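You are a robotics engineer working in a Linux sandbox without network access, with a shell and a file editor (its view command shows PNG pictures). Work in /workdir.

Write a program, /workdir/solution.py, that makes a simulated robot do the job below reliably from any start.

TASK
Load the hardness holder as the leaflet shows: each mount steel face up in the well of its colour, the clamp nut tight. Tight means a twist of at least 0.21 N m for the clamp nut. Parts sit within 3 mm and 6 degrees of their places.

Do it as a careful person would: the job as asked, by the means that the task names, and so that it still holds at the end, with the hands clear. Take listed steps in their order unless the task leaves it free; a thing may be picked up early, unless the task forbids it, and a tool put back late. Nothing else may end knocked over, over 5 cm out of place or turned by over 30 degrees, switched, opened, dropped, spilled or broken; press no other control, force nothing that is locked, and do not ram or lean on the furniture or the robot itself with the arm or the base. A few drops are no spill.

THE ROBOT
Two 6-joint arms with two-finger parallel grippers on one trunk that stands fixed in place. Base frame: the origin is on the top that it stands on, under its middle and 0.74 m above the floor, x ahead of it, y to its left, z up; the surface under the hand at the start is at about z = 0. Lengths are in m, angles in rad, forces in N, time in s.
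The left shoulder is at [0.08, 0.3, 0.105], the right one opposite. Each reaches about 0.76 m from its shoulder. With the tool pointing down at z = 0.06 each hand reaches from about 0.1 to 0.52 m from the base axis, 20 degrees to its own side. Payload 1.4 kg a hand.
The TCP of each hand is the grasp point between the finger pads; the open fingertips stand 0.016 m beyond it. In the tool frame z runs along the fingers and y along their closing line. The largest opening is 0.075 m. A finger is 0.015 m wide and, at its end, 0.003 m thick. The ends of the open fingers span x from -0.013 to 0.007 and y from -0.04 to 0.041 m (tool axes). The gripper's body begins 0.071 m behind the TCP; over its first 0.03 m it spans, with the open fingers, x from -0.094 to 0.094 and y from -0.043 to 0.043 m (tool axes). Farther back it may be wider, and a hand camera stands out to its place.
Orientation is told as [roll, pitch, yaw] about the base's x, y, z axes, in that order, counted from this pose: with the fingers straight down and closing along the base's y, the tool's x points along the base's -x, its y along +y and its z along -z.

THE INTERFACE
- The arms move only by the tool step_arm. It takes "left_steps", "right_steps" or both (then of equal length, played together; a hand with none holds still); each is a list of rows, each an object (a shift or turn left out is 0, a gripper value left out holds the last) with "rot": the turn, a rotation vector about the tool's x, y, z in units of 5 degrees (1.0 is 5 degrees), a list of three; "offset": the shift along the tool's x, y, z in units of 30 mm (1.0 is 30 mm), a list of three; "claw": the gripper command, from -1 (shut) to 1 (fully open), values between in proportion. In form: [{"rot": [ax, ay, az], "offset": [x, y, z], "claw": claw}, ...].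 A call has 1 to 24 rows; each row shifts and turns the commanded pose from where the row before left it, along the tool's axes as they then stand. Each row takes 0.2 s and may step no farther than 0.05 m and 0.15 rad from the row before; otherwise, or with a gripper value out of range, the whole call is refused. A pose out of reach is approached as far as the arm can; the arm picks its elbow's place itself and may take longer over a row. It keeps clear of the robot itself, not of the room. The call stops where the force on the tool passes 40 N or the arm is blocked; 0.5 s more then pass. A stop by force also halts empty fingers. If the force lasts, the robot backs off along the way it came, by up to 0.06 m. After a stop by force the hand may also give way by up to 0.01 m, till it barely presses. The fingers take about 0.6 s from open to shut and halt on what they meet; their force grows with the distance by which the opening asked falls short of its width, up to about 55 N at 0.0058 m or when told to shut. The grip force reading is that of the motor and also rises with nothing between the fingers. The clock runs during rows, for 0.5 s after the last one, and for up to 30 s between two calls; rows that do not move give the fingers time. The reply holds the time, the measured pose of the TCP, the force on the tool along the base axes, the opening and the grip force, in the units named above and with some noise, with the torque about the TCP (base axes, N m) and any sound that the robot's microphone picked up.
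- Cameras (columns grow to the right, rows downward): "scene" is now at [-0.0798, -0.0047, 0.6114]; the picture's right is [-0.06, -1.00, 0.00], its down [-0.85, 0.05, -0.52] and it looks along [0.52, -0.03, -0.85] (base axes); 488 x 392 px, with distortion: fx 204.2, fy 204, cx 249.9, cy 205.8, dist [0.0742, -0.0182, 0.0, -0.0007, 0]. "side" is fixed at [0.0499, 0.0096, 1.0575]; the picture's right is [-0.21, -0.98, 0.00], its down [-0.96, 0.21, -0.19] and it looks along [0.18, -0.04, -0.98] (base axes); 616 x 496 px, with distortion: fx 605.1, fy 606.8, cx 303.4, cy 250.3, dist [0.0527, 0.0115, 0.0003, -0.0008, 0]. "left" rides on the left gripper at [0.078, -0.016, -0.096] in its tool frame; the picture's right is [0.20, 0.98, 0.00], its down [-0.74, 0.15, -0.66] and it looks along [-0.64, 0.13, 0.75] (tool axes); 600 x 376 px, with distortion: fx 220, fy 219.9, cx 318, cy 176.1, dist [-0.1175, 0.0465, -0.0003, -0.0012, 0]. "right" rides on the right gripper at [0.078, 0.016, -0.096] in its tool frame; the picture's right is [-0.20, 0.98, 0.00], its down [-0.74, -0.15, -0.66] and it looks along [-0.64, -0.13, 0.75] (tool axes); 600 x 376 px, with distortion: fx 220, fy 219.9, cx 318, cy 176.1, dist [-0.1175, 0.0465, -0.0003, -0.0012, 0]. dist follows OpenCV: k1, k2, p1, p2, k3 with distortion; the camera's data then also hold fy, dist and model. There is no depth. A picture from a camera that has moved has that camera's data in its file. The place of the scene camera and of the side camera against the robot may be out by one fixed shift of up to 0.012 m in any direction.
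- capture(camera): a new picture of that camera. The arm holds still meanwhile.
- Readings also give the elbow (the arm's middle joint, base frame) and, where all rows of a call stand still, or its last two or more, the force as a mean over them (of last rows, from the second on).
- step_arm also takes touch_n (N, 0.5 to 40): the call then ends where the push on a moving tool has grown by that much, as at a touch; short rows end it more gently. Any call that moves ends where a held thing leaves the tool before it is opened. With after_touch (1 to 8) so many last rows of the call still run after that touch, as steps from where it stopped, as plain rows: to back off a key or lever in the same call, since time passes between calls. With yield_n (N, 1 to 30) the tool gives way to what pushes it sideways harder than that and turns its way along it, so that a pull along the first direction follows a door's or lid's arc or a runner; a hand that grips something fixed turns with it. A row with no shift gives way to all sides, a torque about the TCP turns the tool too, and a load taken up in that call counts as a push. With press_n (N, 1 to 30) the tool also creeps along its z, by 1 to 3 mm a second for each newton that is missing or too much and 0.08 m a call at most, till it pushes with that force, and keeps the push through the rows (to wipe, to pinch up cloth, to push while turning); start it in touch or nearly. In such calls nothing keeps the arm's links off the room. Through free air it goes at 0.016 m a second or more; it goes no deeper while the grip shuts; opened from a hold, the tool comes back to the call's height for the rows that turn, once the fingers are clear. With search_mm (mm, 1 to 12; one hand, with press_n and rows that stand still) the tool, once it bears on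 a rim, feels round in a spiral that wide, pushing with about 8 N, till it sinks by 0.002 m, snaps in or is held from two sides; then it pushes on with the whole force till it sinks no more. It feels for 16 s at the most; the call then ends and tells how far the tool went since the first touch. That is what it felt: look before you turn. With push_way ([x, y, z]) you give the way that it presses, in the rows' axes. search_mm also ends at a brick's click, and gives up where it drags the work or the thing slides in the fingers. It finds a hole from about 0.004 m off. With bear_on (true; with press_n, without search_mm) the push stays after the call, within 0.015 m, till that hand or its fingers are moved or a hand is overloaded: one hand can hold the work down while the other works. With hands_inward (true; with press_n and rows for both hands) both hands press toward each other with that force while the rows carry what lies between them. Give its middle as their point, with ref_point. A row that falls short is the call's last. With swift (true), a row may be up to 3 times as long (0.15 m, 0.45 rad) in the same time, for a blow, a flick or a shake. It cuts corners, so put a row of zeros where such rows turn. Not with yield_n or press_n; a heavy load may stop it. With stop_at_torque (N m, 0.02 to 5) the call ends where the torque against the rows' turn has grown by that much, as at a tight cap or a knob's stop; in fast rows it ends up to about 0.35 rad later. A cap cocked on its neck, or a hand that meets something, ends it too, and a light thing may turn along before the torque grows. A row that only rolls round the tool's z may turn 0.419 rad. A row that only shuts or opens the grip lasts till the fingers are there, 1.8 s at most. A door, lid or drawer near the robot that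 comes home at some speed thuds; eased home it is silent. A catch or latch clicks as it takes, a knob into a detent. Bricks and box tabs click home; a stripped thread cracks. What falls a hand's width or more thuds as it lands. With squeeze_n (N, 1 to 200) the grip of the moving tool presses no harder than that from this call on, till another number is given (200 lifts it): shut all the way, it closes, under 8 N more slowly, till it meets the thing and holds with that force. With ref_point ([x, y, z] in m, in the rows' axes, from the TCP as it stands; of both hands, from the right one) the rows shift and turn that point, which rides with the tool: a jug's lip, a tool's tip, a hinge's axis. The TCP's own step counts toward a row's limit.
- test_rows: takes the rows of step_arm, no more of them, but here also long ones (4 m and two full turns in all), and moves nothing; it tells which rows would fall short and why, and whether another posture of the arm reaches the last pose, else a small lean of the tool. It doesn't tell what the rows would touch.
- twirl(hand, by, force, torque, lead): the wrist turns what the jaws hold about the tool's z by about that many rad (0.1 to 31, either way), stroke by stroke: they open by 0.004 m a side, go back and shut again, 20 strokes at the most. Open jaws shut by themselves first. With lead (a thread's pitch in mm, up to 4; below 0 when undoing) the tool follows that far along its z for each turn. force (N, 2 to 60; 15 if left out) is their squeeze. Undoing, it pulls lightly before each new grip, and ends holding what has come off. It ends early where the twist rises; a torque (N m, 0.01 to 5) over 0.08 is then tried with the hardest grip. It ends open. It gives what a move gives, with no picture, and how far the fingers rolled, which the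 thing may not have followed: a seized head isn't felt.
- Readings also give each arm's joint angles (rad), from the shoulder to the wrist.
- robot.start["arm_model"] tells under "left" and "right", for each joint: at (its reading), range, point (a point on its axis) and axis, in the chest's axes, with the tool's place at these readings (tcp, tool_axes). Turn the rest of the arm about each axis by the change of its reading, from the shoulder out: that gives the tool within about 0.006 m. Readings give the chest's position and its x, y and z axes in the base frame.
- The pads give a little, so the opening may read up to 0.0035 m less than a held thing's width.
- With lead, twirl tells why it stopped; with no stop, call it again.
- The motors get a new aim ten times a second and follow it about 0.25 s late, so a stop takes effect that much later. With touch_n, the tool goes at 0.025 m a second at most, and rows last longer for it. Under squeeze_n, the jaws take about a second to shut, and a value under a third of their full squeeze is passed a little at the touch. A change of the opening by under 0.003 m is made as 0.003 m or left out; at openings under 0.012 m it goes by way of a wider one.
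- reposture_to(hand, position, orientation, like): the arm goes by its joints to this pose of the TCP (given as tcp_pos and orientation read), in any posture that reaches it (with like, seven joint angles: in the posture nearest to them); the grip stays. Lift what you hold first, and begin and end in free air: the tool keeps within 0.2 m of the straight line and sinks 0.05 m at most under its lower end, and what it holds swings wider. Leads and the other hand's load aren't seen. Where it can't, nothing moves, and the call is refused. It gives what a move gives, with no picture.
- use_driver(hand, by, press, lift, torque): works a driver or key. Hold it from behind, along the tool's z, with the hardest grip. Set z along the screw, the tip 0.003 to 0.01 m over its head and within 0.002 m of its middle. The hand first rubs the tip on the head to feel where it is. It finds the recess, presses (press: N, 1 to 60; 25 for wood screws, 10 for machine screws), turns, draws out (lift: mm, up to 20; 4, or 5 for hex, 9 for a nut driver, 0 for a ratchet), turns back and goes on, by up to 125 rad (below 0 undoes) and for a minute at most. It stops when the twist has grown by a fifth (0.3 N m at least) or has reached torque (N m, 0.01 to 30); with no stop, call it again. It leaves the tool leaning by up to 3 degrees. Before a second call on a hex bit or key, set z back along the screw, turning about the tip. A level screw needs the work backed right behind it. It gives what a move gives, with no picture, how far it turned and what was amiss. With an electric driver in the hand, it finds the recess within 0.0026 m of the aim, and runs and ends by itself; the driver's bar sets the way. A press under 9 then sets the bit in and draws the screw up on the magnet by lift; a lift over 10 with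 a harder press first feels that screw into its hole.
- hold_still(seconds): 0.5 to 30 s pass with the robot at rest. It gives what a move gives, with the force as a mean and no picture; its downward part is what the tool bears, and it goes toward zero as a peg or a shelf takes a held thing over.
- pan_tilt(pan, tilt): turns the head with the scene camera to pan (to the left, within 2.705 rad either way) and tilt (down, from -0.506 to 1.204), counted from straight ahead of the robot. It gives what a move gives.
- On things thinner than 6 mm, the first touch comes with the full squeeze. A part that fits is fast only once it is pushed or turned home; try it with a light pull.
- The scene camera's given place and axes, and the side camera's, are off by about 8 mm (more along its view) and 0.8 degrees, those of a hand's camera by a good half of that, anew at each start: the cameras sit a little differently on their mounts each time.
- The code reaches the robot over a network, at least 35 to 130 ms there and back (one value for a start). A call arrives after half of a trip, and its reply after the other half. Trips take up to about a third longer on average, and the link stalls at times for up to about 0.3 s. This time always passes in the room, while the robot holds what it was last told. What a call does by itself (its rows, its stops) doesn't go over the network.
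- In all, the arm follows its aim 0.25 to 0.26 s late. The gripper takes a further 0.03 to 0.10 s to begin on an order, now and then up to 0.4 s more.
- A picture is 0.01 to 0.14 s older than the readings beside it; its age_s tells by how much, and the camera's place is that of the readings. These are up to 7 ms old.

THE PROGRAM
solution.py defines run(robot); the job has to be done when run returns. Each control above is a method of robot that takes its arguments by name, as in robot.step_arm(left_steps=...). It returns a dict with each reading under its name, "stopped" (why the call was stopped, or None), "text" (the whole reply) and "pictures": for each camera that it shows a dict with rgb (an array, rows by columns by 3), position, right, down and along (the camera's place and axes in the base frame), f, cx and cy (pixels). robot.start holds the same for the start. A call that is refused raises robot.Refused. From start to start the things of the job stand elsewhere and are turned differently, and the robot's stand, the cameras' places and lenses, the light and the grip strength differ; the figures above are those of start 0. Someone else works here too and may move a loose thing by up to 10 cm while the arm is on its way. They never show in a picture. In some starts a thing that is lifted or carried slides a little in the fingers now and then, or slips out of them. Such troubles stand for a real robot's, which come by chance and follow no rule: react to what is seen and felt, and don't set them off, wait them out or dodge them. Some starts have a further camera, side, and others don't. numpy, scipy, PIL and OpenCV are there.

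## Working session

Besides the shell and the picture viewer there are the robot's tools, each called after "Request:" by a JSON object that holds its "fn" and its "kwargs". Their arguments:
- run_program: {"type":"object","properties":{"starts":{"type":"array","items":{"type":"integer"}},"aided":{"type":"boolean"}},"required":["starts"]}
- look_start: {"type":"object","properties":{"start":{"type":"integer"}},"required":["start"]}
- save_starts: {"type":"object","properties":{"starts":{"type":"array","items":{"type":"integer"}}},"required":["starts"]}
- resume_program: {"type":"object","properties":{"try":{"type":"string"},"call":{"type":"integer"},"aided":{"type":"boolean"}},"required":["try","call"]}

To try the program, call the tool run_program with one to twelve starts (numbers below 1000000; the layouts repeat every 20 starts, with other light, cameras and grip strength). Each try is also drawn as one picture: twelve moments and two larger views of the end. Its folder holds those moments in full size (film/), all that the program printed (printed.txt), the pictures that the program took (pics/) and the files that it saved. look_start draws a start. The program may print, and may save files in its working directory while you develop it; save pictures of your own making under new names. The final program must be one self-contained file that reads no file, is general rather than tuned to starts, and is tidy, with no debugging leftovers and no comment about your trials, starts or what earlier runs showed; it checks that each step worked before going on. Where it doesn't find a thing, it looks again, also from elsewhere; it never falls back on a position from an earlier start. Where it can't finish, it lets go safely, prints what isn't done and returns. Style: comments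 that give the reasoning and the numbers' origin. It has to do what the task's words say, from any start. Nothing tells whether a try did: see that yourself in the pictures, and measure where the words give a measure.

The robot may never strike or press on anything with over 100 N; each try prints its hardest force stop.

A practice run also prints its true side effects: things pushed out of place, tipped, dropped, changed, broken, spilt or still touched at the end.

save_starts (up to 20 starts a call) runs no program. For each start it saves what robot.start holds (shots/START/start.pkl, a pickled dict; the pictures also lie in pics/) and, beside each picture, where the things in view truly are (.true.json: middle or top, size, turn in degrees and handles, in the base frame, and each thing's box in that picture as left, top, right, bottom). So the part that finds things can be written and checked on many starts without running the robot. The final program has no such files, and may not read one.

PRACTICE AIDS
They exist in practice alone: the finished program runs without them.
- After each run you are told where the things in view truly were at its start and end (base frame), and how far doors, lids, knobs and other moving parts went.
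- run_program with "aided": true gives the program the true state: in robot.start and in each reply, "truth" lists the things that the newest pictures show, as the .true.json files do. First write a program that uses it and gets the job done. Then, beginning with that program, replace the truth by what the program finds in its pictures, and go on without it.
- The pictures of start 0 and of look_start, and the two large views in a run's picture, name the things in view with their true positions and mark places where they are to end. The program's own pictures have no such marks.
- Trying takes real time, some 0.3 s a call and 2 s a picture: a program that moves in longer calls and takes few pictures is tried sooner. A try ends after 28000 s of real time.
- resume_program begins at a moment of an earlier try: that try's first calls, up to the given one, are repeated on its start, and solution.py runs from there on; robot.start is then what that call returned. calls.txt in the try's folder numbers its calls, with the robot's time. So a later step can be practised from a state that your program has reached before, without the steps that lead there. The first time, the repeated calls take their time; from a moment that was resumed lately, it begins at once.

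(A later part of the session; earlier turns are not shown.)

```bash
cd /workdir; cat src/e_track.py src/f_find.py
```

```text
# ------------------------------------------------------------------------------------------------
# Measuring a part in a picture
# ------------------------------------------------------------------------------------------------

SHIFTS = np.mgrid[-5:6, -5:6, 0:1].reshape(3, -1).T * .0016


def outline(part, eye):
    """The part's visible edges in its own frame, for an eye given in that frame."""
    middle, radius, height = part.solids[0]
    eye, half = eye - middle * UP, height / 2
    bearing, aside = np.arctan2(eye[1], eye[0]), np.hypot(eye[0], eye[1])
    # The side faces the eye within `spread` of its bearing.
    spread = np.arccos(min(radius / max(aside, 1e-6), 1))
    count, spacing = (16, .0015) if part.kind == 'pin' else (28, .0025)
    edges = []
    if part.kind == 'cover':
        top = middle + half
        far = bearing + np.linspace(spread, 2 * np.pi - spread, 70)[1:-1]
        near = bearing + np.linspace(-1.4, 1.4, 10)
        edges = [arc([0, 0, top], COVER_RADIUS, far),
                 arc([0, 0, middle - half], COVER_RADIUS,
                     bearing + spread * np.linspace(-.9, .9, int(spread / .08))),
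                 arc([0, 0, part.height / 2], BORE, near)]
        edges += [arc(well * [1, 1, 0] + top * UP, WINDOW, near) for well in WELLS.values()]
        edges += [circle([x, 0, top], PIN_HOLE, 16) for x in (-PIN_CIRCLE, PIN_CIRCLE)]
        return np.vstack(edges)
    for end in (1, -1):
        # The rims are chamfered by 0.5 mm.
        centre, rim = [0, 0, end * (half - .0002)], radius - .0001
        if end * eye[2] > half:
            edges.append(circle(centre, rim, count))
        else:
            edges.append(arc(centre, rim, bearing + spread * np.linspace(-.9, .9, count // 2)))
    # Seen from along the axis, the sides shrink to nothing.
    sides = int(height * aside / np.linalg.norm(eye) / spacing)
    for angle in (bearing - spread, bearing + spread)[:2 * (sides > 1)]:
        foot = radius * np.array([np.cos(angle), np.sin(angle), 0])
        edges.append(line(foot - half * UP, foot + half * UP, sides, ends=(.12, .88)))
    return moved(np.vstack(edges), middle * UP, np.eye(3))


def refit(view, world, part, pose, shifts, turns, reaches=(4, 3, 2, 2)):
    """Fit the part near a pose. It may move by about these shifts (m) and turns (rad)."""
    p, R = pose
    shifts, turns = np.reshape(shifts, (-1, 3)), np.reshape(turns, (-1, 3))
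    edges = outline(part, R.T @ (view.p - p))

    def pose_at(z):
        return p + z[:len(shifts)] @ shifts, rotation(z[len(shifts):] @ turns) @ R

    # So small a move hardly changes what is hidden.
    free = ~world.hidden(view.p, moved(edges, p, R)[:, :3], [part])
    fit = Fit(view, lambda z: moved(edges, *pose_at(z)), len(shifts) + len(turns), reaches,
              lambda points: view.shows(points) & free)
    fit.p, fit.R = pose_at(fit.z)
    return fit


def best_shift(view, part, p, R, shifts):
    """Try the outline at all these shifts: the best merit (0 to 1) and the place that has it."""
    edges = moved(outline(part, R.T @ (view.p - p)), p, R)
    edges = edges[view.shows(edges[:, :3])]
    if len(edges) < 12:
        return 0., p
    pixels, normals = view.normals(edges)
    pixels = pixels + (view.project(p + shifts) - view.project(p))[:, None]
    step = normals * max(1, .001 * view.focal[0] / np.linalg.norm(p - view.p))
    across, along = (np.linalg.norm(view.sample(pixels + way) - view.sample(pixels - way), axis=-1)
                     for way in (step, step[:, ::-1] * [-1, 1]))
    merit = ((across - along) / (across + 20)).mean(1)
    return merit.max(), p + shifts[merit.argmax()]


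def facing(view, p, R):
    """The part's axes, turned over if need be so that z is the end that faces the camera."""
    return R if (view.p - p) @ R[:, 2] > 0 else R @ DOWN


def face_marks(view, part, p, R):
    """Read the end face z of a part: is there a mount's steel on it, or a bore?

    The steel is a bolt cut lengthwise: a T, 19 mm long, with a head of 17 by 5 mm and a shank 9 mm
    wide. Gives the shares of the face's colour variance that a T and that a bore explain, and the
    axes turned so that x runs from the T's head to its end. None if the face is not in view.
    """
    grid = np.mgrid[-.0125:.0126:.0005, -.0125:.0126:.0005].reshape(2, -1).T
    grid = grid[np.linalg.norm(grid, axis=1) < .0128]
    points = p + np.c_[grid, np.full(len(grid), part.height / 2)] @ R.T
    seen = view.shows(points)
    if seen.mean() < .7 or unit(view.p - p) @ R[:, 2] < .3:
        return None
    grid, colours = grid[seen], view.sample(view.project(points[seen])[None])[0]
    colours = colours - colours.mean(0)
    angles = np.radians(np.arange(360))
    along = np.outer(np.cos(angles), grid[:, 0]) + np.outer(np.sin(angles), grid[:, 1])
    across = np.abs(np.outer(np.cos(angles), grid[:, 1]) - np.outer(np.sin(angles), grid[:, 0]))
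    depth = np.maximum(np.minimum(.0095 - np.abs(along), .0045 - across),
                       np.minimum(.0025 - np.abs(along + .007), .0085 - across))
    shape = np.tanh(np.vstack([depth, .005 - np.linalg.norm(grid, axis=1)]) / .0008)
    shape = unit(shape - shape.mean(1, keepdims=True))
    # A floor of 2 grey levels keeps the grain of a plain face from counting as a pattern.
    share = ((shape @ colours) ** 2).sum(1) / ((colours ** 2).sum() + 4 * colours.size)
    return share[:-1].max(), share[-1], R @ turn(2, angles[share[:-1].argmax()])


def adopt(view, part, p, R):
    """Take over a measured pose. An outline tells nothing of spin or ends, so these are kept."""
    if part.kind != 'cover' and part.p is not None:
        axis = part.R.T @ R[:, 2]
        R = part.R @ tipped_to(axis if axis[2] > 0 else -axis)
    part.p, part.R = p, R if part.kind == 'mount' or R[2, 2] > -.5 else R @ DOWN
    marks = face_marks(view, part, p, facing(view, p, R)) if part.kind == 'mount' else None
    # The steel is a mirror: what it reflects can spoil its shape, so only clear readings count.
    if marks and marks[0] > (.6 if part.steel == 'seen' else .4):
        change = rotation_vector(part.R.T @ marks[2])
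        # A reading scatters by 2 degrees; one that agrees with those before is averaged in.
        share = .4 if part.steel == 'seen' and np.linalg.norm(change) < .1 else 1
        part.R, part.steel = part.R @ rotation(share * change), 'seen'


def measure_grip(view, arm):
    """Measure how the held part sits in the fingers. False if its outline is not to be found."""
    part, (p, R) = arm.held, arm.pose()

    def fitted(start):
        # The pads fix the part sideways, but it may slide on them and swivel between them.
        return refit(view, arm.world, part, start, np.diag([.001, .0007, .001]) @ R.T,
                     np.diag([.01, .03, .03 * (part.kind == 'cover')]) @ R.T)

    fit = fitted((part.p, part.R))
    # With under 20 points in view, as of a pin in its hole, a wide search finds false matches.
    if fit.support < .6 + .1 * (part.kind == 'cover') and fit.used >= 20:
        pivot = p + R @ PINCH
        swivels = [rotation(angle * R[:, 1]) for angle in np.arange(-.5, .51, .1)]
        if part.kind == 'cover':        # the pads may have turned its boss from corner to flat
            swivels += [rotation(angle * part.R[:, 2]) for angle in np.arange(-.4, .41, .04)]
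        starts = [best_shift(view, part, pivot + swivel @ (part.p - pivot), swivel @ part.R,
                             SHIFTS[:, [0, 2, 1]] @ R.T) + (swivel @ part.R,) for swivel in swivels]
        slid = fitted(max(starts, key=lambda start: start[0])[1:])
        fit = slid if slid.support > max(fit.support + .12, .5) and slid.used >= 20 else fit
    arm.last_fit = fit  #D
    if fit.support < .35:
        return False
    # The glint on a rim feigns up to 3 degrees of swivel, so less than 4 is not believed. The
    # lower end, which is what has to be aimed, is seen directly and stays as fitted.
    if part.kind != 'cover' and fit.R[:, 2] @ part.R[:, 2] > np.cos(.07):
        fit.p, fit.R = fit.p + part.height / 2 * (part.R - fit.R)[:, 2], part.R
    adopt(view, part, fit.p, fit.R)
    arm.grip = R.T @ (part.p - p), R.T @ part.R
    return True


# ------------------------------------------------------------------------------------------------
# Finding parts
# ------------------------------------------------------------------------------------------------

# Each colour's range of hue (degrees), and the way in log RGB that it differs from board and table.
HUES = {'green': (125, 165), 'blue': (200, 235), 'red': (-12, 12), 'yellow': (41, 62),
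        'brass': (29, 58)}
STANDS_OUT = {'green': (-1, 1, 0), 'blue': (-1, 0, 1), 'red': (1, -1, 0), 'yellow': (.5, .5, -1),
              'brass': (.5, .5, -1), 'white': (0, .5, .5), 'black': (-.5, -.5, 0)}
# Where parts can be, as a box: the board and 12 cm around it, but not behind the leaflet's foot.
BENCH = (-.21, -.45, .19, .45)


def has_colour(colours, name):
    """How well (0 to 1) colours have a part's hue, or its want of one. Glare pales them a lot."""
    hsv = cv2.cvtColor(colours.reshape(1, -1, 3), cv2.COLOR_RGB2HSV).reshape(colours.shape)
    hue, saturation = hsv[..., 0], hsv[..., 1]
    if name not in HUES:
        return np.clip((.36 - saturation) / .1, 0, 1)
    low, high = HUES[name]
    beyond = np.abs(wrap(hue - (low + high) / 2, 360)) - (high - low) / 2
    return np.clip(1 - beyond / 5, 0, 1) * np.clip((saturation - .12) / .1, 0, 1)


def standing_out(colours, name):
    """A level that is higher on a part of this colour than around it."""
    logs = np.log(colours + 8)
    # Shadows are as dark as a black part under glare, but on the table they are brown.
    tint = .4 * np.abs(logs[..., 0] - logs[..., 2]) * (name == 'black')
    return logs @ np.float32(STANDS_OUT[name]) - tint


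def blobs(view, part, count=4):
    """Places where a patch of the part's size and colour stands out on most sides."""
    pitch, (_, radius, height) = .002, part.solids[0]
    points, image = view.plan_view(BENCH[:2], BENCH[2:], BOARD[4] + .7 * height, pitch)
    seen = view.shows(points) & (np.linalg.norm(points - view.p, axis=-1) < .42)
    image = cv2.GaussianBlur(image, (0, 0), 1)
    level, own = standing_out(image, part.colour), has_colour(image, part.colour)
    total = sides = 0
    for way in circle([0, 0, 0], 1 / pitch, 16)[:, :2]:
        inner, outer = (tuple(np.round(way * r).astype(int)) for r in (radius - .004, radius + .008))
        both = np.roll(seen, inner, (0, 1)) & np.roll(seen, outer, (0, 1))
        contrast = np.roll(level, inner, (0, 1)) - np.roll(level, outer, (0, 1))
        total = total + both * np.roll(own, inner, (0, 1)) * np.clip(contrast / .25, -1, 1)
        sides = sides + both
    merit = cv2.GaussianBlur(total / np.maximum(sides, 12), (0, 0), 1.5)
    peaks = (merit == cv2.dilate(merit, np.ones((11, 11)))) & (merit > .35)
    return points[peaks][merit[peaks].argsort()[::-1][:count]]


def resting_poses(view, part, spot):
    """The poses in which the part could rest on the line of sight to a spot, with their odds."""
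    headings = np.radians(np.arange(0, 360, 20))
    if part.kind == 'cover':
        attitudes = turn(2, np.radians(np.arange(0, 180, 5)))
    else:
        leans = (.4, .6, np.pi / 2) if part.kind != 'pin' else (.5, .8, 1.05, 1.3, np.pi / 2)
        attitudes = [np.eye(3)] + [turn(2, heading) @ turn(1, lean) for lean in leans
                                   for heading in headings]
    stand = STANDS[2]
    p = view.p + (spot - view.p) * (stand[3] + part.height / 2 - view.p[2]) / (spot[2] - view.p[2])
    if part.kind == 'washer' and np.linalg.norm(p[:2] - stand[:2]) < .015:
        yield p, np.eye(3), 1.
        return
    for R, level in itertools.product(attitudes, (0, BOARD[4], PLATE[4], FLOOR)):
        p = view.p + (spot - view.p) * (level + part.rise(R) - view.p[2]) / (spot[2] - view.p[2])
        # What is under the part and at its two ends; the place is still unsure by some mm.
        reach = np.hypot(part.radius, part.height / 2) * unit(R[:, 2] * [1, 1, 0])
        under = ground(p + .007 * np.array([[1, 1, 0], [-1, 1, 0], [1, -1, 0], [-1, -1, 0]]))
        if level == FLOOR:
            holes = {'mount': WELLS.values(), 'pin': PIN_HOLES}.get(part.kind, ())
            if R[2, 2] == 1 and any(np.linalg.norm((p - hole)[:2]) < .007 for hole in holes):
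                yield p, R, 1.
        elif R[2, 2] == 1:
            if level == under.max():
                yield p, R, 1.
        elif R[2, 2] < .01:
            if level in under:
                yield p, R, .9
        elif level == ground(p + reach):
            # A part leans only on something: mostly a step, seldom cloth or another part.
            yield p, R, .95 if ground(p - reach) > level else .75


def match(view, world, part, spot):
    """The resting pose near a spot whose outline fits the picture best, as a Fit, or None."""
    tries = []
    for p, R, odds in resting_poses(view, part, spot):
        merit, p = best_shift(view, part, p, R, SHIFTS)
        tries.append((odds * merit, p, R, odds))
    tries.sort(key=lambda entry: -entry[0])
    fits = []
    for _, p, R, odds in tries[:2] + [entry for entry in tries[2:] if entry[2][2, 2] == 1][:1]:
        leaning = .01 < R[2, 2] < 1
        turns = np.diag([.02, .02, .05] if part.kind == 'cover'
                        else [.1 * leaning, .1 * leaning, .1 * (R[2, 2] < 1)])
        for reaches in ((3, 2), (2, 2)):
            fit = refit(view, world, part, (p, R), np.diag([.002, .002, .0003 + .001 * leaning]),
                        turns[turns.any(1)], reaches)
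            p, R = fit.p, fit.R
        fit.score = odds * fit.support * min(fit.in_view / .7, 1)
        fits.append(fit)
    return max(fits, key=lambda fit: fit.score, default=None)


def likeness(view, world, part, p, R):
    """How well (0 to 1) what is seen there suits the part, all round its outline and on its face."""
    middle, radius, height = part.solids[0]
    rims = moved(np.vstack([circle([0, 0, middle + end * height / 2], radius, 40)
                            for end in (1, -1)]), p, R)[:, :3]
    hull = cv2.convexHull(view.project(rims).astype(np.float32), returnPoints=False).ravel()
    hull = rims[np.r_[hull, hull[0]]]
    run = np.r_[0, np.linalg.norm(np.diff(view.project(hull), axis=0), axis=1).cumsum()]
    points = np.stack([np.interp(np.arange(32) / 32 * run[-1], run, c) for c in hull.T], 1)
    # The colours 2 px, or 1.3 mm if that is more, to either side of the silhouette.
    pixels = view.project(points)
    out = unit(np.roll(pixels, -1, 0) - np.roll(pixels, 1, 0))[:, ::-1] * [1, -1]
    step = out * max(2, .0013 * view.focal[0] / np.linalg.norm(p - view.p))
    inner, outer = view.sample(pixels + np.array([-step, step]))
    seen = view.shows(points) & ~world.hidden(view.p, points, [part])
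    contrast = standing_out(inner, part.colour) - standing_out(outer, part.colour)
    suits = (seen * has_colour(inner, part.colour) * np.clip(contrast / .12, 0, 1)).sum() \
        / max(seen.sum(), 20)
    # Black mount and nut, and yellow mount and washer, differ mainly in what is on their faces.
    if part.kind in ('mount', 'washer', 'nut'):
        marks = face_marks(view, part, p, facing(view, p, R))
        lead = (marks[0] - marks[1]) * (1 if part.kind == 'mount' else -1) if marks else 0
        suits *= np.clip(.9 + lead, .4, 1)
    return suits


def sight(view, world, part, spot):
    """Match the part near a spot and score the result, from 0 to 1. None if nothing fits."""
    fit = match(view, world, part, spot)
    if fit:
        fit.score *= likeness(view, world, part, fit.p, fit.R)
        fit.view, fit.like = view, (part.kind, part.colour)
    return fit


def track(view, world, part):
    """Measure a part that is known to within some mm. It need not be in full view."""
    p, R = best_shift(view, part, part.p, part.R, SHIFTS)[1], part.R
    upright = abs(R[2, 2]) > .995
    turns = np.diag([0, 0, .03] if upright else [.04 * (abs(R[2, 2]) > .1)] * 2 + [.04])
    # Away from the holder the camera's height is unsure, and the part's size has to tell it.
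    shifts = np.diag([.002, .002, .0004 if view.trusted else .002])
    for reaches in ((3, 2), (2, 2)):
        fit = refit(view, world, part, (p, R), shifts, turns[turns.any(1)], reaches)
        p, R = fit.p, fit.R
    return fit.support > .55 and fit.used > 14 and likeness(view, world, part, p, R) > .2 and fit


def in_plain_view(view, world, part):
    """Whether the part could not be missed in this picture, if it is where it is thought to be."""
    _, radius, height = part.solids[0]
    rim = circle(part.p + height / 4 * UP, radius, 12)[:, :3]
    return (np.linalg.norm(part.p - view.p) < .36 and unit(view.p - part.p)[2] > .55
            and (view.shows(rim, 8) & ~world.hidden(view.p, rim, [part])).mean() > .8)


def accounted_for(world, fit):
    """Whether a sighting is only another, known part seen again, or was found to be nothing."""
    beyond = fit.p + .03 * unit(fit.p - fit.view.p)
    for part in world.parts:
        for middle, radius, height in part.solids if part.p is not None else ():
            if behind_cylinder(fit.view.p, beyond[None], part.p + middle * part.R[:, 2],
                               part.R[:, 2], radius + .003, height + .004)[0]:
                return True
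    return any(like == fit.like and np.linalg.norm(fit.p - p) < .012 for like, p in world.mirages)


def assign(world, sightings, least):
    """Give the sightings that score at least so much to the missing parts, the best first."""
    for fit in sorted(sightings, key=lambda fit: -fit.score):
        for part in world.missing():
            if fit.score >= least and fit.like == (part.kind, part.colour) \
                    and not accounted_for(world, fit):
                adopt(fit.view, part, fit.p, fit.R)
                part.quality = 0.


def credit(view, part, fit):
    """How far to believe a sighting. The plate is full of round things in the parts' colours."""
    marks = part.kind == 'mount' and face_marks(view, part, fit.p, facing(view, fit.p, fit.R))
    if not inside(PLATE, fit.p) or (marks and marks[0] > .45):
        return 1
    # An empty well is much like a black part, and its ring somewhat like one of its colour.
    if min(np.linalg.norm((fit.p - well)[:2]) for well in WELLS.values()) < .012:
        return .4 if part.colour == 'black' else .55
    return .7


def observe(view, world, parts):
    """Measure these parts anew where the picture shows them; forget those that are gone.

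    Gives the sightings of whatever parts are then missing. The clear ones are taken at once.
    """
    for part in parts:
        if part.p is None or not in_plain_view(view, world, part):
            continue
        fit = sight(view, world, part, part.p)
        score = fit.score if fit else 0.
        quality = score * (1 if view.trusted else .8) / np.linalg.norm(part.p - view.p)
        if score > .4:
            part.doubts, part.confirmed = 0, True
            if quality > part.quality:
                adopt(view, part, fit.p, fit.R)
                part.quality = quality
        elif score < .25 and not behind_clutter(view.p, part.p):
            # Glare can hide a part from one place, but hardly from two.
            part.doubts += 1
            if part.doubts > 1:
                part.forget()
    sightings = []
    for part in {(part.kind, part.colour): part for part in world.missing()}.values():
        spots = list(blobs(view, part))
        if part.kind == 'mount' and view.shows(WELLS[part.colour]):
            spots.append(WELLS[part.colour] + .002 * UP)    # there it merges with its ring
        for fit in filter(None, (sight(view, world, part, spot) for spot in spots)):
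            fit.score *= credit(view, part, fit)
            sightings.append(fit)
    assign(world, sightings, .7)
    return sightings
```

```bash
cd /workdir; cat src/g_plan.py; cat src/w_run.py; cat devlog.py empty.py
```

```text
# ------------------------------------------------------------------------------------------------
# Choosing where to look from, how to grip and where to set down
# ------------------------------------------------------------------------------------------------

# How far below a part's top it is pinched. The fingertips reach 5 mm further, and have to stay
# above the plate when the part is in its seat.
PINCH_DEPTH = {'mount': .004, 'pin': .007, 'cover': .006, 'washer': 0., 'nut': .005}
# A part that is let go on its rim falls flat if it leans less than atan(width / height), which is
# 56 degrees for a mount and 19 for a pin. These limits (rad) keep well inside that.
SAFE_LEAN = {'mount': .6, 'pin': .15, 'cover': .08, 'washer': .3, 'nut': .5}
# How far a part may still be over its resting place when it is let go. The fingertips reach
# further down than the thin washer, so they touch first.
LAST_DROP = {'mount': .002, 'pin': .002, 'cover': .002, 'washer': .005, 'nut': .002}
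YAWS = np.radians(np.arange(0, 360, 15))
BOSS_FLATS = np.arange(len(YAWS)) % 3 == 0      # the cover's boss is an octagon
PITCHES = np.radians(np.arange(-40, 49, 8))
# A pitched hand has less of the part in its pads, and sees less well how it holds it.
PITCH_COST = 5
# Tool axes with a level closing line, by pitch and yaw.
ATTITUDES = turn(2, YAWS) @ turn(1, PITCHES)[:, None] @ DOWN
HOVER = .03
RELAY_COST = 2.5        # what one more pick and place is worth, against awkward poses
STROKE_STEP = .12       # rad; a row of step_arm may turn by 0.15


def shortfall(value, least, enough):
    """A cost that is 0 from `enough` on, 1 at `least`, and infinite below that."""
    return np.where(value < least, np.inf, (np.maximum(enough - value, 0) / (enough - least)) ** 2)


def pose_costs(arm, p, R, gap, but):
    """How awkward tool poses are, for the joints and for what stands around."""
    q, margin = arm.solve(p, R)
    cost = 2 * shortfall(np.minimum(margin, arm.solve(p + HOVER * UP, R)[1]), .03, .25)
    fine = np.isfinite(cost)
    if fine.any():
        (fingers, rest), clutter = arm.clearances(q[fine], gap, but)
        # The robot's own body is known only to 12 mm; the robot itself has the last word on that.
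        cost[fine] += (3 * shortfall(fingers, .0005, .008) + 2 * shortfall(rest, .003, .025)
                       + 5 * shortfall(arm.own_clearance(q[fine]), -.012, .03))
        # Cloth that gets between the fingers is carried off; the hand's body only dents it.
        cost[fine] += (30 * shortfall(np.maximum(clutter[0], -.06), -.06, .03)
                       + 12 * shortfall(np.maximum(clutter[1], -.1), -.1, .01))
    return cost + 4 * behind_clutter(p + HOVER * UP + R @ arm.camera_place, p + R @ PINCH)


def aiming_costs(arm, R):
    """A slanting tool is less sure in place, and a camera that is nearly level cannot aim it."""
    sight = R @ unit(PINCH - arm.camera_place)
    return PITCH_COST * tilt(R @ DOWN) ** 2 + 6 * shortfall(-sight[..., 2], .2, .6)


def viewpoint(arm, target, distance, wanted=-UP, tried=()):
    """Cost, posture and line of sight for a look at the target, as near the wanted way as can be.

    Lines of sight that were tried before are avoided.
    """
    yaw, pitch, aside, scale = (grid.ravel() for grid in np.meshgrid(
        YAWS, np.radians(range(-30, 31, 10)), (-.5, 0, .5), (.8, 1, 1.2)))
    R = turn(2, yaw) @ turn(1, pitch) @ DOWN
    # These rays are drawn well above the fingertips in the picture.
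    ray = apply(R @ arm.camera_axes, unit(np.c_[aside, 0 * aside - .4, 0 * aside + 1]))
    p = target - distance * scale[:, None] * ray - R @ arm.camera_place
    q, margin = arm.solve(p, R)
    cost = (shortfall(margin, 0, .1) + 6 * (1 - ray @ wanted) + .3 * np.abs(q - arm.q).max(1)
            + np.abs(aside) + 2 * np.abs(scale - 1) + shortfall(p[:, 2], .07, .08)
            + 2 * behind_clutter(p + R @ arm.camera_place, target))
    for way in tried:
        cost += 3 * shortfall(np.linalg.norm(ray - way, axis=1), 0, .6)
    likely = cost.argsort()[:400]
    room, clutter = arm.clearances(q[likely], WIDEST, [arm.held])
    room = np.min([*room, arm.own_clearance(q[likely])], 0)
    cost = cost[likely] + shortfall(room, .02, .04) + shortfall(np.min(clutter, 0), 0, .02)
    best = likely[cost.argmin()]
    return cost.min(), q[best], ray[best]


def opening(part):
    return 2 * part.radius + (.02 if part.kind == 'pin' else .014)


def grip_pose(part, p, R, yaw, pitch):
    """Tool poses that close squarely across a part's axis, about along the level line at `yaw`."""
    closing = turn(2, yaw)[..., 1]
    closing = unit(closing - (closing @ R[:, 2])[..., None] * R[:, 2])
    up = unit(UP - closing[..., 2:] * closing)
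    tool = np.stack([np.cross(closing, up), closing, up], -1) @ turn(1, pitch) @ DOWN
    # Near the top of a standing part, near the +z end of a lying pin, else in the middle.
    end = (abs(R[2, 2]) > .5 or part.kind == 'pin') * (1 if R[2, 2] > -.5 else -1)
    place = p + end * R[:, 2] * (part.height / 2 - PINCH_DEPTH[part.kind]) - tool @ PINCH
    # On a low part the pinch moves up a little, so that the fingertips clear the ground. Of the
    # washer's 4 mm, they cannot spare more than 0.5.
    tips = gripper_points(opening(part))[0]
    tips = place[..., None, :] + tips[tips[:, 2] > 0] @ transposed(tool)
    spare = .0005 if part.kind == 'washer' else .0015
    lack = np.clip(spare - (tips[..., 2] - ground(tips)).min(-1), 0, .004)
    return place + lack[..., None] * UP, tool


def grips(arm, part, yaws=None, pitches=PITCHES):
    """The ways to take a part where it is: cost, yaw, pitch, and the part's pose in the tool."""
    p, R = part.p, part.R
    if yaws is None and part.kind == 'cover':
        yaws = YAWS[BOSS_FLATS] + spin(R)
    elif yaws is None:
        yaws = (YAWS if abs(R[2, 2]) > .5 else YAWS[::12]) + np.arctan2(R[1, 2], R[0, 2])
    yaw, pitch = (grid.ravel() for grid in np.meshgrid(yaws, pitches))
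    place, tool = grip_pose(part, p, R, yaw, pitch)
    cost = (pose_costs(arm, place, tool, opening(part), [part]) + PITCH_COST * pitch ** 2
            + shortfall(-np.abs(tool[:, 2, 1]), -.45, 0))
    for move in part.failed:
        if move.arm is arm:
            cost += 2 * np.exp(-(wrap(yaw - move.yaw) / .4) ** 2 - ((pitch - move.pitch) / .3) ** 2)
    order = cost.argsort()[:np.isfinite(cost).sum()]
    back = transposed(tool[order])
    return cost[order], yaw[order], pitch[order], apply(back, p - place[order]), back @ R


def standing_costs(arm, part, p, gap):
    """Costs, by pitch and yaw, of having the hand on the part while it stands upright at p."""
    place, tool = grip_pose(part, p, np.eye(3), *np.meshgrid(YAWS, PITCHES))
    return pose_costs(arm, place, tool, gap, [part]) + PITCH_COST * PITCHES[:, None] ** 2


class Seat:
    """Where a part belongs: its middle, and the turns that it may have there.

    Its underside meets the seat at the height `rim`, and ends at the height `floor`.
    """

    def __init__(self, part, xy, floor, rim, yaws=YAWS):
        self.p = np.array([xy[0], xy[1], floor + part.height / 2])
        self.floor, self.rim, self.yaws = floor, rim, np.array(yaws)


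class Move:
    """One pick and place: the arm, the grip's yaw and pitch, and the part's pose at the end."""

    def __init__(self, cost=np.inf, arm=None, yaw=0., pitch=0., p=None, R=None, final=False):
        self.cost, self.arm, self.yaw, self.pitch = cost, arm, yaw, pitch
        self.p, self.R, self.final = p, R, final


def cheapest(moves):
    return min(moves, key=lambda move: move.cost, default=Move())


def direct_move(arm, part, ways, seat):
    """The best of these grips for taking the part straight to its seat."""
    cost, yaw, pitch, held_p, held_R = ways
    R = turn(2, seat.yaws)
    tool = R @ transposed(held_R)[:, None]
    place = seat.p + LAST_DROP[part.kind] * UP - apply(tool, held_p[:, None])
    cost = cost[:, None] + aiming_costs(arm, tool)
    over = place + (seat.rim - seat.floor) * UP
    cost = cost + 2 * shortfall(arm.solve(over, tool)[1], .03, .15)
    # Only the likeliest are worth the test for clearance.
    likely = np.unravel_index(cost.ravel().argsort()[:min(np.isfinite(cost).sum(), 400)], cost.shape)
    if not len(likely[0]):
        return Move()
    cost = cost[likely] + pose_costs(arm, place[likely], tool[likely], 2 * part.radius + .006, [part])
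    grip, end = (index[cost.argmin()] for index in likely)
    return Move(cost.min(), arm, yaw[grip], pitch[grip], seat.p, R[end], True)


class Relays:
    """Free spots on the board for setting a part down, and the cost of going on from each."""

    def __init__(self, world, arms, part, seat):
        self.part, width = part, part.solids[0][1]
        spots = np.mgrid[-.055:.14:.035, -.29:.3:.03, 0:1].reshape(3, -1).T + BOARD[4] * UP
        room = np.min([np.linalg.norm((spots - centre)[:, :2], axis=1) - radius
                       for centre, _, radius, _ in world.cylinders([part])], 0)
        spots = spots[(room > width + .018) & inside(BOARD, spots, -min(width + .015, .06))
                      & ~inside(PLATE, spots, width + .008)]
        self.spots = spots[np.abs(spots[:, 1]).argsort()[:40]]
        self.standing = {arm: np.array([standing_costs(arm, part, spot + part.height / 2 * UP,
                                                       opening(part)) for spot in self.spots])
                         .reshape(-1, *ATTITUDES.shape[:2]) for arm in arms}
        # From a standing part, by its turn: the hand keeps its pitch and its yaw on the part.
        self.upright = np.full((len(self.spots), len(YAWS)), np.inf)
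        for arm in arms if seat else ():
            there = (standing_costs(arm, part, seat.p + LAST_DROP[part.kind] * UP,
                                    2 * part.radius + .006)
                     + aiming_costs(arm, ATTITUDES))
            if part.kind == 'cover':
                there[:, ~BOSS_FLATS] = np.inf
            there = np.min([np.roll(there, -step, 1) for step in yaw_steps(seat.yaws)], 0)
            self.upright = np.minimum(self.upright, np.stack(
                [(self.standing[arm] + np.roll(there, step, 1)).min((1, 2))
                 for step in range(len(YAWS))], 1))
        if not seat:
            self.upright[:] = 0
        # From a lying part, by where its top points: the hand has to come leaning over that end.
        best = np.min(list(self.standing.values()), 0)
        self.lying = 2 * RELAY_COST + 5 + np.minimum(
            best[:, -3:].min(1), np.roll(best[:, :2].min(1), len(YAWS) // 2, 1))

    def move(self, arm, ways):
        """The best of these grips for a move to one of the spots, counting what is then left."""
        part, (cost, yaw, pitch, held_p, held_R) = self.part, (values[:120] for values in ways)
        R = ATTITUDES @ held_R[:, None, None]
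        lean, safe = tilt(R), SAFE_LEAN[part.kind]
        heading = yaw_steps(np.arctan2(R[..., 1, 2], R[..., 0, 2]))
        onward = self.upright[:, yaw_steps(spin(R))] + 5 * shortfall(-lean, -safe, 0) ** 2
        if part.kind in ('mount', 'pin'):       # on its side a mount is steady within 33 degrees
            onward = np.minimum(onward, self.lying[:, heading]
                                + 3 * shortfall(-np.abs(lean - np.pi / 2), -.4, 0))
        total = RELAY_COST + cost[:, None, None] + self.standing[arm][:, None] + onward
        likely = total.ravel().argsort()[:min(np.isfinite(total).sum(), 60)]
        if not len(likely):
            return Move()
        spot, grip, *attitude = np.unravel_index(likely, total.shape)
        tool, R = ATTITUDES[tuple(attitude)], R[(grip, *attitude)]
        p = self.spots[spot] + part.rise(R)[:, None] * UP
        # The table was for an upright part held as usual; this is the pose as it will truly be.
        total = total.ravel()[likely] + np.maximum(0, pose_costs(
            arm, p + LAST_DROP[part.kind] * UP - apply(tool, held_p[grip]), tool, opening(part),
            [part])
            - self.standing[arm][(spot, *attitude)])
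        best = total.argmin()
        return Move(total[best], arm, yaw[grip[best]], pitch[grip[best]], p[best], R[best])


def yaw_steps(angles):
    return np.round(angles / YAWS[1]).astype(int) % len(YAWS)


def plan(world, arms, part, seat, ways):
    """The best next move for a part, given each arm's ways to grip it. No seat: just aside."""
    ways = {arm: way for arm, way in ways.items() if len(way[0])}
    moves = [direct_move(arm, part, way, seat) for arm, way in ways.items()
             if seat and (part.kind != 'mount' or part.steel == 'seen') and not part.ill_held]
    if ways and cheapest(moves).cost > RELAY_COST + min(way[0][0] for way in ways.values()) + 1:
        relays = Relays(world, arms, part, seat)
        moves += [relays.move(arm, way) for arm, way in ways.items()]
    return cheapest(moves)


def stroke_yaws(arm, p):
    """The yaws, clockwise, through which the upright hand can turn about this point."""
    yaws = -STROKE_STEP * np.arange(-25, 26) - arm.solve(p, DOWN)[0][5]
    q, margin = arm.solve(p + np.zeros((len(yaws), 3)), turn(2, yaws) @ DOWN)
    fine = (margin > .005) & (arm.own_clearance(q) > .02)
    runs = [[yaw for yaw, _ in run] for ok, run
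            in itertools.groupby(zip(yaws, fine), key=lambda entry: entry[1]) if ok]
    return np.array(max(runs, key=len, default=[]))


def run(robot):
    job = Job(robot)
    try:
        job.run()
    except (GiveUp, Interrupted, robot.Refused) as why:
        print(f'Stopped: {why}.')
    with contextlib.suppress(robot.Refused):
        job.leave()
    undone = [f'the {part.name} is not in its place' for part in job.world.loose()]
    undone += ['the clamp nut is not tight'] * (not job.tight)
    print('Not done: ' + '; '.join(undone) + '.' if undone else 'The holder is loaded and tight.')


# ---- dev logging ----
import pickle, time, traceback, contextlib
np.set_printoptions(precision=1, suppress=True, linewidth=250)
STOP_BEFORE_NUT = False
class Tap:
    def __init__(s, robot):
        s._r = robot; s.start = robot.start; s.Refused = robot.Refused; s.n = 0; s.log = [('start', robot.start)]; s.truth = robot.start.get('truth'); s.t0 = time.time(); s.clock = 0; s.pics = 0; s.notes = {}; s.states = {}
        s.H = next((np.array(t['centre']) * [1, 1, 0] for t in s.truth or [] if t['name'] == 'holder base'), None)
    def __getattr__(s, name):
        f = getattr(s._r, name)
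        def call(**k):
            if time.time() - s.t0 > 4200: raise RuntimeError('dev time limit')
            r = f(**k); s.n += 1; s.pics += name == 'capture'
            c = dict(r); s.truth = r.get('truth') or s.truth; s.clock = r.get('clock', s.clock)
            if r.get('pictures'): c['pictures'] = {a: {x: y for x, y in b.items() if x != 'rgb'} for a, b in r['pictures'].items()}
            s.log.append((name, s.n, k, c)); return r
        return call
    def save(s):
        pickle.dump(s.log, open('log.pkl', 'wb')); pickle.dump(s.notes, open('views.pkl', 'wb')); pickle.dump((s.H, s.states), open('states.pkl', 'wb')); print('calls', s.n, 'clock', s.clock, 'real %.0f' % (time.time() - s.t0))
NAMES = dict(mount='polished mount', pin='guide pin', cover='window cover', washer='clamp washer', nut='clamp nut')
def true_of(part):
    if not TAP.truth or part.p is None: return ''
    H = TAP.H
    c = [(np.array(t['centre']) - H, t) for t in TAP.truth if t['name'] == NAMES[part.kind]]
    if not c: return ''
    c, t = min(c, key=lambda c: np.linalg.norm(c[0] - part.p))
    return ' true(%d %d %d T%d y%d)' % (*np.round(c * 1e3), t['tilt'], wrap(t['yaw'] + 90, 360))
def note(*items):
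    out = []; arm = None
    for x in items:
        if isinstance(x, Part):
            out.append(x.name.split()[0] + (' ?' if x.p is None else ' (%.1f %.1f %.1f T%.0f y%.0f) q%.1f %s' % (*x.p * 1e3, np.degrees(tilt(x.R)), np.degrees(spin(x.R)), x.quality, x.steel or '')) + true_of(x))
        elif isinstance(x, Arm):
            arm = x; out.append('fix %.2f/%d' % (x.view.fit.support, x.view.fit.used))
            if x.held and hasattr(x, 'last_fit'): out.append('sup %.2f grip %s %s gap %.1f F %s' % (x.last_fit.support, x.grip[0] * 1e3, x.grip[1][:2, 2] * 57.3, x.gap * 1e3, x.force))
        elif isinstance(x, Move):
            out.append('none' if x.arm is None else '%s cost %.1f yaw %.0f pitch %.0f %s %s T%.0f' % (x.arm.hand, x.cost, np.degrees(x.yaw), np.degrees(x.pitch), 'FINAL' if x.final else 'relay', x.p * 1e3, np.degrees(tilt(x.R))))
        elif isinstance(x, tuple): out.append('err %s' % ((arm.pose()[0] - x[0]) @ x[1] * 1e3))
        else: out.append(str(x))
    print(TAP.n, *out)
_look = Arm.look
def look(self):
    self.view = v = _look(self)
    TAP.notes[TAP.n] = dict(n=TAP.n, hand=self.hand, p=v.p, R=v.R, trusted=v.trusted, gap=self.gap, tool=self.pose(), cam=(self.camera_place, self.camera_axes), held=self.held and self.held.name, parts={p.name: (p.p, p.R, p.seated) for p in self.world.parts})
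    return v
Arm.look = look
_run = run
def run(robot):
    global TAP
    TAP = Tap(robot); err = None
    with open('out.txt', 'w', buffering=1) as f, contextlib.redirect_stdout(f):
        try: _run(TAP)
        except Exception: err = traceback.format_exc(); print(err)
    if err: print(err[-400:])
    print(''.join(l for l in open('out.txt') if 'Not done' in l or 'Stopped' in l or 'is loaded' in l), end='')
    TAP.save()


def state_of(job):
    def clean(a): return {k: v for k, v in a.__dict__.items() if k not in ('robot', 'world', 'view', 'last_fit', 'reply', 'held')}
    w = job.world
    return dict(parts=[dict(p.__dict__, failed=[]) for p in w.parts], world={k: w.__dict__[k] for k in ('mirages',)},
        arms=[dict(clean(a), held=w.parts.index(a.held) if a.held else None) for a in job.arms], arm=job.arms.index(job.arm) if job.arm else None)
STATE = None
_set_up, _search, _note = Job.set_up, Job.search, note
def set_up(job):
    global JOB
    JOB = job
    if not STATE: return _set_up(job)
    import base64, zlib
    st = pickle.loads(zlib.decompress(base64.b64decode(STATE))); w = job.world
    TAP.n = st['n']; TAP.H = st['H']
    for p, d in zip(w.parts, st['parts']): p.__dict__.update({k: v for k, v in d.items() if k not in ('solids', 'radius', 'height')})
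    w.__dict__.update(st['world'])
    for d in st['arms']:
        a = Arm.__new__(Arm); a.__dict__.update(d); a.robot, a.world, a.reply = job.robot, w, job.robot.start; a.held = None if d['held'] is None else w.parts[d['held']]; job.arms.append(a)
    job.arm = None if st['arm'] is None else job.arms[st['arm']]
def search(job, wanted, whole=False):
    if not (whole and STATE): _search(job, wanted, whole)
def note(*items):
    _note(*items)
    if items[0] in ('SEATED', 'put', 'STATE', '  set down'): TAP.states[TAP.n] = pickle.dumps(state_of(JOB))
Job.set_up, Job.search = set_up, search
```

```bash
cd /workdir; sed -n 1,330p src/h_job.py
```

```text
# ------------------------------------------------------------------------------------------------
# The job
# ------------------------------------------------------------------------------------------------

SQUEEZE = 45            # N; the parts are solid, and this keeps them from swivelling at a touch
PLAY = .0008            # how well a part is aimed: the seats have 0.5 mm of room, and chamfers
THREAD_START = STUD[3] - .004       # the stud's tip is plain, so the nut drops on this far
THREAD_PITCH = .0015
NUT_OPENING = .05       # passes the nut's corners, 35.5 mm across, with 7 mm to spare
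# The task asks for 0.21 N m. The reading holds up to 0.09 of friction and scatters by 0.04.
TIGHT = .42


class GiveUp(Exception):
    """A step cannot be carried on; the message says why."""


class Job:
    def __init__(self, robot):
        self.robot, self.world, self.arms, self.arm = robot, World(), [], None
        self.tight = False

    def run(self):
        world = self.world
        self.set_up()
        self.search(world.parts, whole=True)
        # The leaflet has all the bolts' heads towards the robot.
        mounts = {part: Seat(part, WELLS[part.colour], FLOOR, PLATE[4], [0.])
                  for part in world.mounts}
        pins = {part: Seat(part, hole, FLOOR, PLATE[4]) for part, hole in zip(world.pins, PIN_HOLES)}
        self.load(mounts)
        for _ in range(2):
            if self.review(mounts):
                break
            self.load(mounts)
        self.load(pins)
        floor = COVER_SEAT
        for part, yaws in ((world.cover, [0, np.pi]), (world.washer, YAWS)):
            self.load({part: Seat(part, (0, 0), floor, STUD[3], yaws)})
            floor += part.height
        self.screw_down(world.nut, floor + world.nut.height / 2)

    def leave(self):
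        """Set down whatever is still held, and draw the hand clear."""
        for _ in range(4):
            try:
                self.free_hand()
                return self.park()
            except Interrupted:
                self.recover()

    # -- the arms take turns --

    def set_up(self):
        picture = self.robot.start['pictures']['scene']
        for pan, head_tilt in ((0, 1.), (-.3, .9), (.3, .9), (0, 1.2), (None, None)):
            found = locate_holder(picture)
            if found:
                break
            if pan is None:
                raise GiveUp('the holder was not found')
            self.robot.pan_tilt(pan=pan, tilt=head_tilt)
            picture = self.robot.capture(camera='scene')['pictures']['scene']
        for hand in ('right', 'left'):
            arm = Arm(self.robot, hand, self.world, *found)
            arm.calibrate_camera(self.robot.start['pictures'][hand])
            p, R = arm.pose()
            arm.glide(p + [-.02, 0, .05], R)
            self.arms.append(arm)

    def park(self):
        """Swing the working arm out and up, where it is out of the other's way and view."""
        if self.arm:
            self.arm.travel(np.array([.5 * self.arm.side, .1, -.1, -.25, 0, 0]))
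        self.arm = None

    def use(self, arm):
        if self.arm is not arm:
            self.park()
            arm.resync()
        self.arm, tried = arm, []
        while not arm.anchored:
            cost, posture, ray = viewpoint(arm, np.array([0, .02 * arm.side, PLATE[4]]), .26,
                                           tried=tried)
            if len(tried) > 4 or np.isinf(cost):
                raise GiveUp(f'the {arm.hand} hand camera does not find the holder')
            tried.append(ray)
            arm.travel(posture)
            arm.look()

    def recover(self):
        """After a stop: draw back upwards, and make sure of the commanded pose again."""
        arm = self.arm
        if arm and not arm.in_step:
            with contextlib.suppress(Interrupted):
                p, R = arm.pose()
                arm.glide(p + .03 * UP, R, free=False)
            arm.resync()

    # -- looking --

    def look_at(self, target, distance, wanted=-UP, tried=None):
        """A picture of the target from the hand that is best placed, or None if there is none."""
        tried = [] if tried is None else tried
        choices = [viewpoint(arm, target, distance, wanted, tried) + (arm,) for arm in self.arms]
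        cost, posture, ray, arm = min(choices, key=lambda c: c[0] + .8 * (c[3] is not self.arm))
        if np.isinf(cost):
            return None
        tried.append(ray)
        try:
            self.use(arm)
            arm.travel(posture, gap=WIDEST)
        except Interrupted:
            self.recover()
            return None
        return arm.look()

    def search(self, wanted, whole=False):
        """Look over the bench till these parts are found, outwards from where one was last seen.

        The `whole` search covers the board and its surroundings first in any case, from the left.
        """
        world, sightings = self.world, []
        spots = np.mgrid[-.16:.161:.04, -.42:.421:.04, 0:1].reshape(3, -1).T
        spots[:, 2] = ground(spots) + .01
        usual = np.abs(spots[:, 1] - .02) < .37
        order = (np.abs(spots[:, 1]) + (spots[:, 1] < -.03) + 2 * ~usual if whole
                 else np.linalg.norm(spots - wanted[0].last_seen, axis=1))
        tried = []
        for least in (.5, .35):
            unseen = np.ones(len(spots), bool)
            while unseen.any():
                if not (whole and (unseen & usual).any()):
                    assign(world, sightings, least if whole else .6)
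                    if all(part.p is not None for part in wanted):
                        return
                first = np.flatnonzero(unseen)[order[unseen].argmin()]
                near = unseen & (np.linalg.norm(spots - spots[first], axis=1) < .13)
                unseen[first] = False
                view = self.look_at(spots[near].mean(0), .26, tried=list(tried))
                if view:
                    sightings += observe(view, world, world.loose())
                    ray = spots - view.p
                    unseen &= ~(view.shows(circle([0, 0, 0], .018, 4)[:, None, :3] + spots).all(0)
                                & (np.linalg.norm(ray, axis=1) < .36) & (unit(ray)[:, 2] < -.68)
                                & ~behind_plate(view.p, spots) & ~behind_clutter(view.p, spots))
                    note('search', [p.name for p in world.missing()])  #D
            assign(world, sightings, least)
            if all(part.p is not None for part in wanted):
                return
            # The second round looks on a slant, which brings other glare and other shadows.
            tried, whole = [-UP], False

    def seek(self, part):
        """Look for a lost part: from three sides where it was last, and then everywhere."""
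        spot, tried = np.r_[part.last_seen[:2], ground(part.last_seen)], []
        for _ in range(3):
            view = self.look_at(spot, .22, tried=tried)
            if view:
                # So near to where it was, a poorer likeness will do.
                assign(self.world, [fit for fit in observe(view, self.world, self.world.loose())
                                    if fit.like == (part.kind, part.colour)
                                    and np.linalg.norm(fit.p - spot) < .12], .45)
                note('seek', part)  #D
            if part.p is not None:
                return
        self.search([part])
        if part.p is None:
            raise GiveUp(f'the {part.name} was not found')

    def inspect(self, part):
        """Look closely at a part, from several sides if need be, till its steel face is known."""
        tried, votes = [], 0
        for attempt in range(5):
            axis = part.R[:, 2] * (-1) ** attempt
            wanted = -unit(UP + axis) if abs(axis[2]) < .5 else -axis * np.sign(axis[2])
            view = self.look_at(part.p, .17 + 1.6 * part.solids[0][1], wanted, tried)
            if view:
                part.quality, before, confirmed = 0., part.p, part.confirmed
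                observe(view, self.world, self.near(part.p))
                note('inspect', part)  #D
                if part.p is None:
                    return None if confirmed else self.world.dismiss(part, before)
                if part.quality and (part.kind != 'mount' or part.steel == 'seen'):
                    return
                R = facing(view, part.p, part.R)
                marks = part.quality and face_marks(view, part, part.p, R)
                if marks and marks[0] < .2:
                    votes -= np.sign(R[:, 2] @ part.R[:, 2])
                # Two looks at a plain end, and none at the other, put the steel on that other.
                if abs(votes) > 1:
                    break
        if not part.confirmed:
            self.world.dismiss(part, part.p)
        elif votes:
            part.R, part.steel = part.R if votes > 0 else part.R @ DOWN, 'inferred'

    def near(self, p):
        return [part for part in self.world.loose() if part is not self.arm.held
                and part.p is not None and np.linalg.norm(part.p - p) < part.solids[0][1] + .09]

    def check(self, part, place, view):
        """See whether a part sits at its place, in this picture or two more; if not, it is lost."""
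        tried = []
        for attempt in range(3):
            if attempt:
                slant = unit((place - self.arms[attempt - 1].foot) * [1, 1, 0])
                view = self.look_at(place, .17 + part.solids[0][1], unit(slant - 1.5 * UP), tried)
            if view:
                fit = refit(view, self.world, part, (place, turn(2, spin(part.R))),
                            np.diag([.0007, .0007, .0005]), [0, 0, .02 * (part.kind == 'cover')])
                note('  check %.2f %d' % (fit.support, fit.used), (fit.p - place) * 1e3)  #D
                if fit.support > .55 and np.linalg.norm(fit.p - place) < .002:
                    adopt(view, part, fit.p, fit.R)
                    part.seated = True
                    note('SEATED', part)  #D
                    return
        part.forget()

    def review(self, mounts):
        """Whether all the mounts are right. One whose steel is askew has to be set again."""
        view = self.look_at(PLATE[4] * UP, .19)
        for part, seat in mounts.items():
            self.check(part, seat.p, view)
            part.seated = part.seated and abs(spin(part.R)) < np.radians(4.5)
        return all(part.seated for part in mounts)

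    # -- one part after another --

    def load(self, seats):
        """Seat these parts, each time the one that is easiest to get hold of."""
        def awkwardness(part):
            costs = [-1] if part.p is None else [cost for arm in self.arms
                                                 for cost in grips(arm, part)[0][:1]]
            return failures[part], min(costs, default=np.inf)

        failures = dict.fromkeys(seats, 0)
        while not all(part.seated for part in seats):
            part = min((part for part in seats if not part.seated), key=awkwardness)
            try:
                self.bring(part, seats[part])
            except GiveUp as why:
                note('GAVE UP', why)  #D
                failures[part] += 1
                if failures[part] > 2:
                    raise why
                self.start_afresh(part)

    def start_afresh(self, part):
        """Before another go at a part: drop what was held against it, and clear a neighbour away."""
        with contextlib.suppress(Interrupted, GiveUp):
            self.free_hand()
            self.world.mirages.clear()
            for arm in self.arms:
                arm.barred.clear()
            if part.p is not None:
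                part.quality = 0.
                room = {other: np.linalg.norm(other.p - part.p) - other.solids[0][1] - part.radius
                        for other in self.world.loose() if other.p is not None and other is not part}
                # An open finger and its clearance take up 3 cm.
                if room and min(room.values()) < .03:
                    self.bring(min(room, key=room.get), None)
        self.recover()

    def bring(self, part, seat):
        """Move a part to its seat by whatever steps that takes; with no seat, out of the way."""
        for _ in range(24):
            try:
                if self.arm and self.arm.held is part:
                    self.put(part, seat)
                    if part.seated or not seat:
                        return
                elif self.arm and self.arm.held:
                    self.free_hand()
                elif part.p is None:
                    self.seek(part)
                elif part.doubts or not part.quality or (part.kind == 'mount' and not part.steel):
                    self.inspect(part)
                    part.quality, part.doubts = part.quality or 1., 0
                    part.steel = part.steel or (part.p is not None and 'inferred')
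                else:
                    self.pick(part, seat)
            except Interrupted as why:
                note('INTERRUPTED', why)  #D
                self.recover()
        raise GiveUp(f'the {part.name} would not go to its place')

    # -- taking hold --

    def pick(self, part, seat):
        move = plan(self.world, self.arms, part, seat, {arm: grips(arm, part) for arm in self.arms})
        note('plan', part, move)  #D
        if np.isinf(move.cost):
            raise GiveUp(f'there is no way to take the {part.name}')
        try:
            self.use(move.arm)
            self.reach(part, seat, move)
            self.take(part)
        except Interrupted:
            part.failed.append(move)
            raise

    def reach(self, part, seat, move):
        """Bring the open fingers down round a part, measuring it again at every step."""
        world, arm = self.world, self.arm

        def target(back):
            p, R = grip_pose(part, part.p, part.R, move.yaw, move.pitch)
            return p + back * unit(UP - R[2, 1] * R[:, 1]), R

        def measure(parts):
            view = arm.look()
            fit, part.quality = track(view, world, part), 0.
            observe(view, world, [other for other in parts if other is not part or not fit])
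            if fit:
                adopt(view, part, fit.p, fit.R)
                part.quality, part.doubts = 1., 0
            note('  pick', part, arm, part.p is not None and target(0))  #D
            if part.p is None or not part.quality:
                part.doubts += 1
                raise Interrupted('the part is not where it was')

        # The aim will lie about 12 mm under the tool, and it is the aim that the robot judges.
        arm.travel(arm.solve(*target(.035))[0], gap=opening(part),
                   beyond=[arm.solve(*target(-.012))[0]])
        before = part.p
        measure(self.near(part.p))
        now = plan(world, self.arms, part, seat, {arm: grips(arm, part, [move.yaw], [move.pitch])})
        if now.cost > move.cost + 2.5 or np.linalg.norm(part.p - before) > .02:
```

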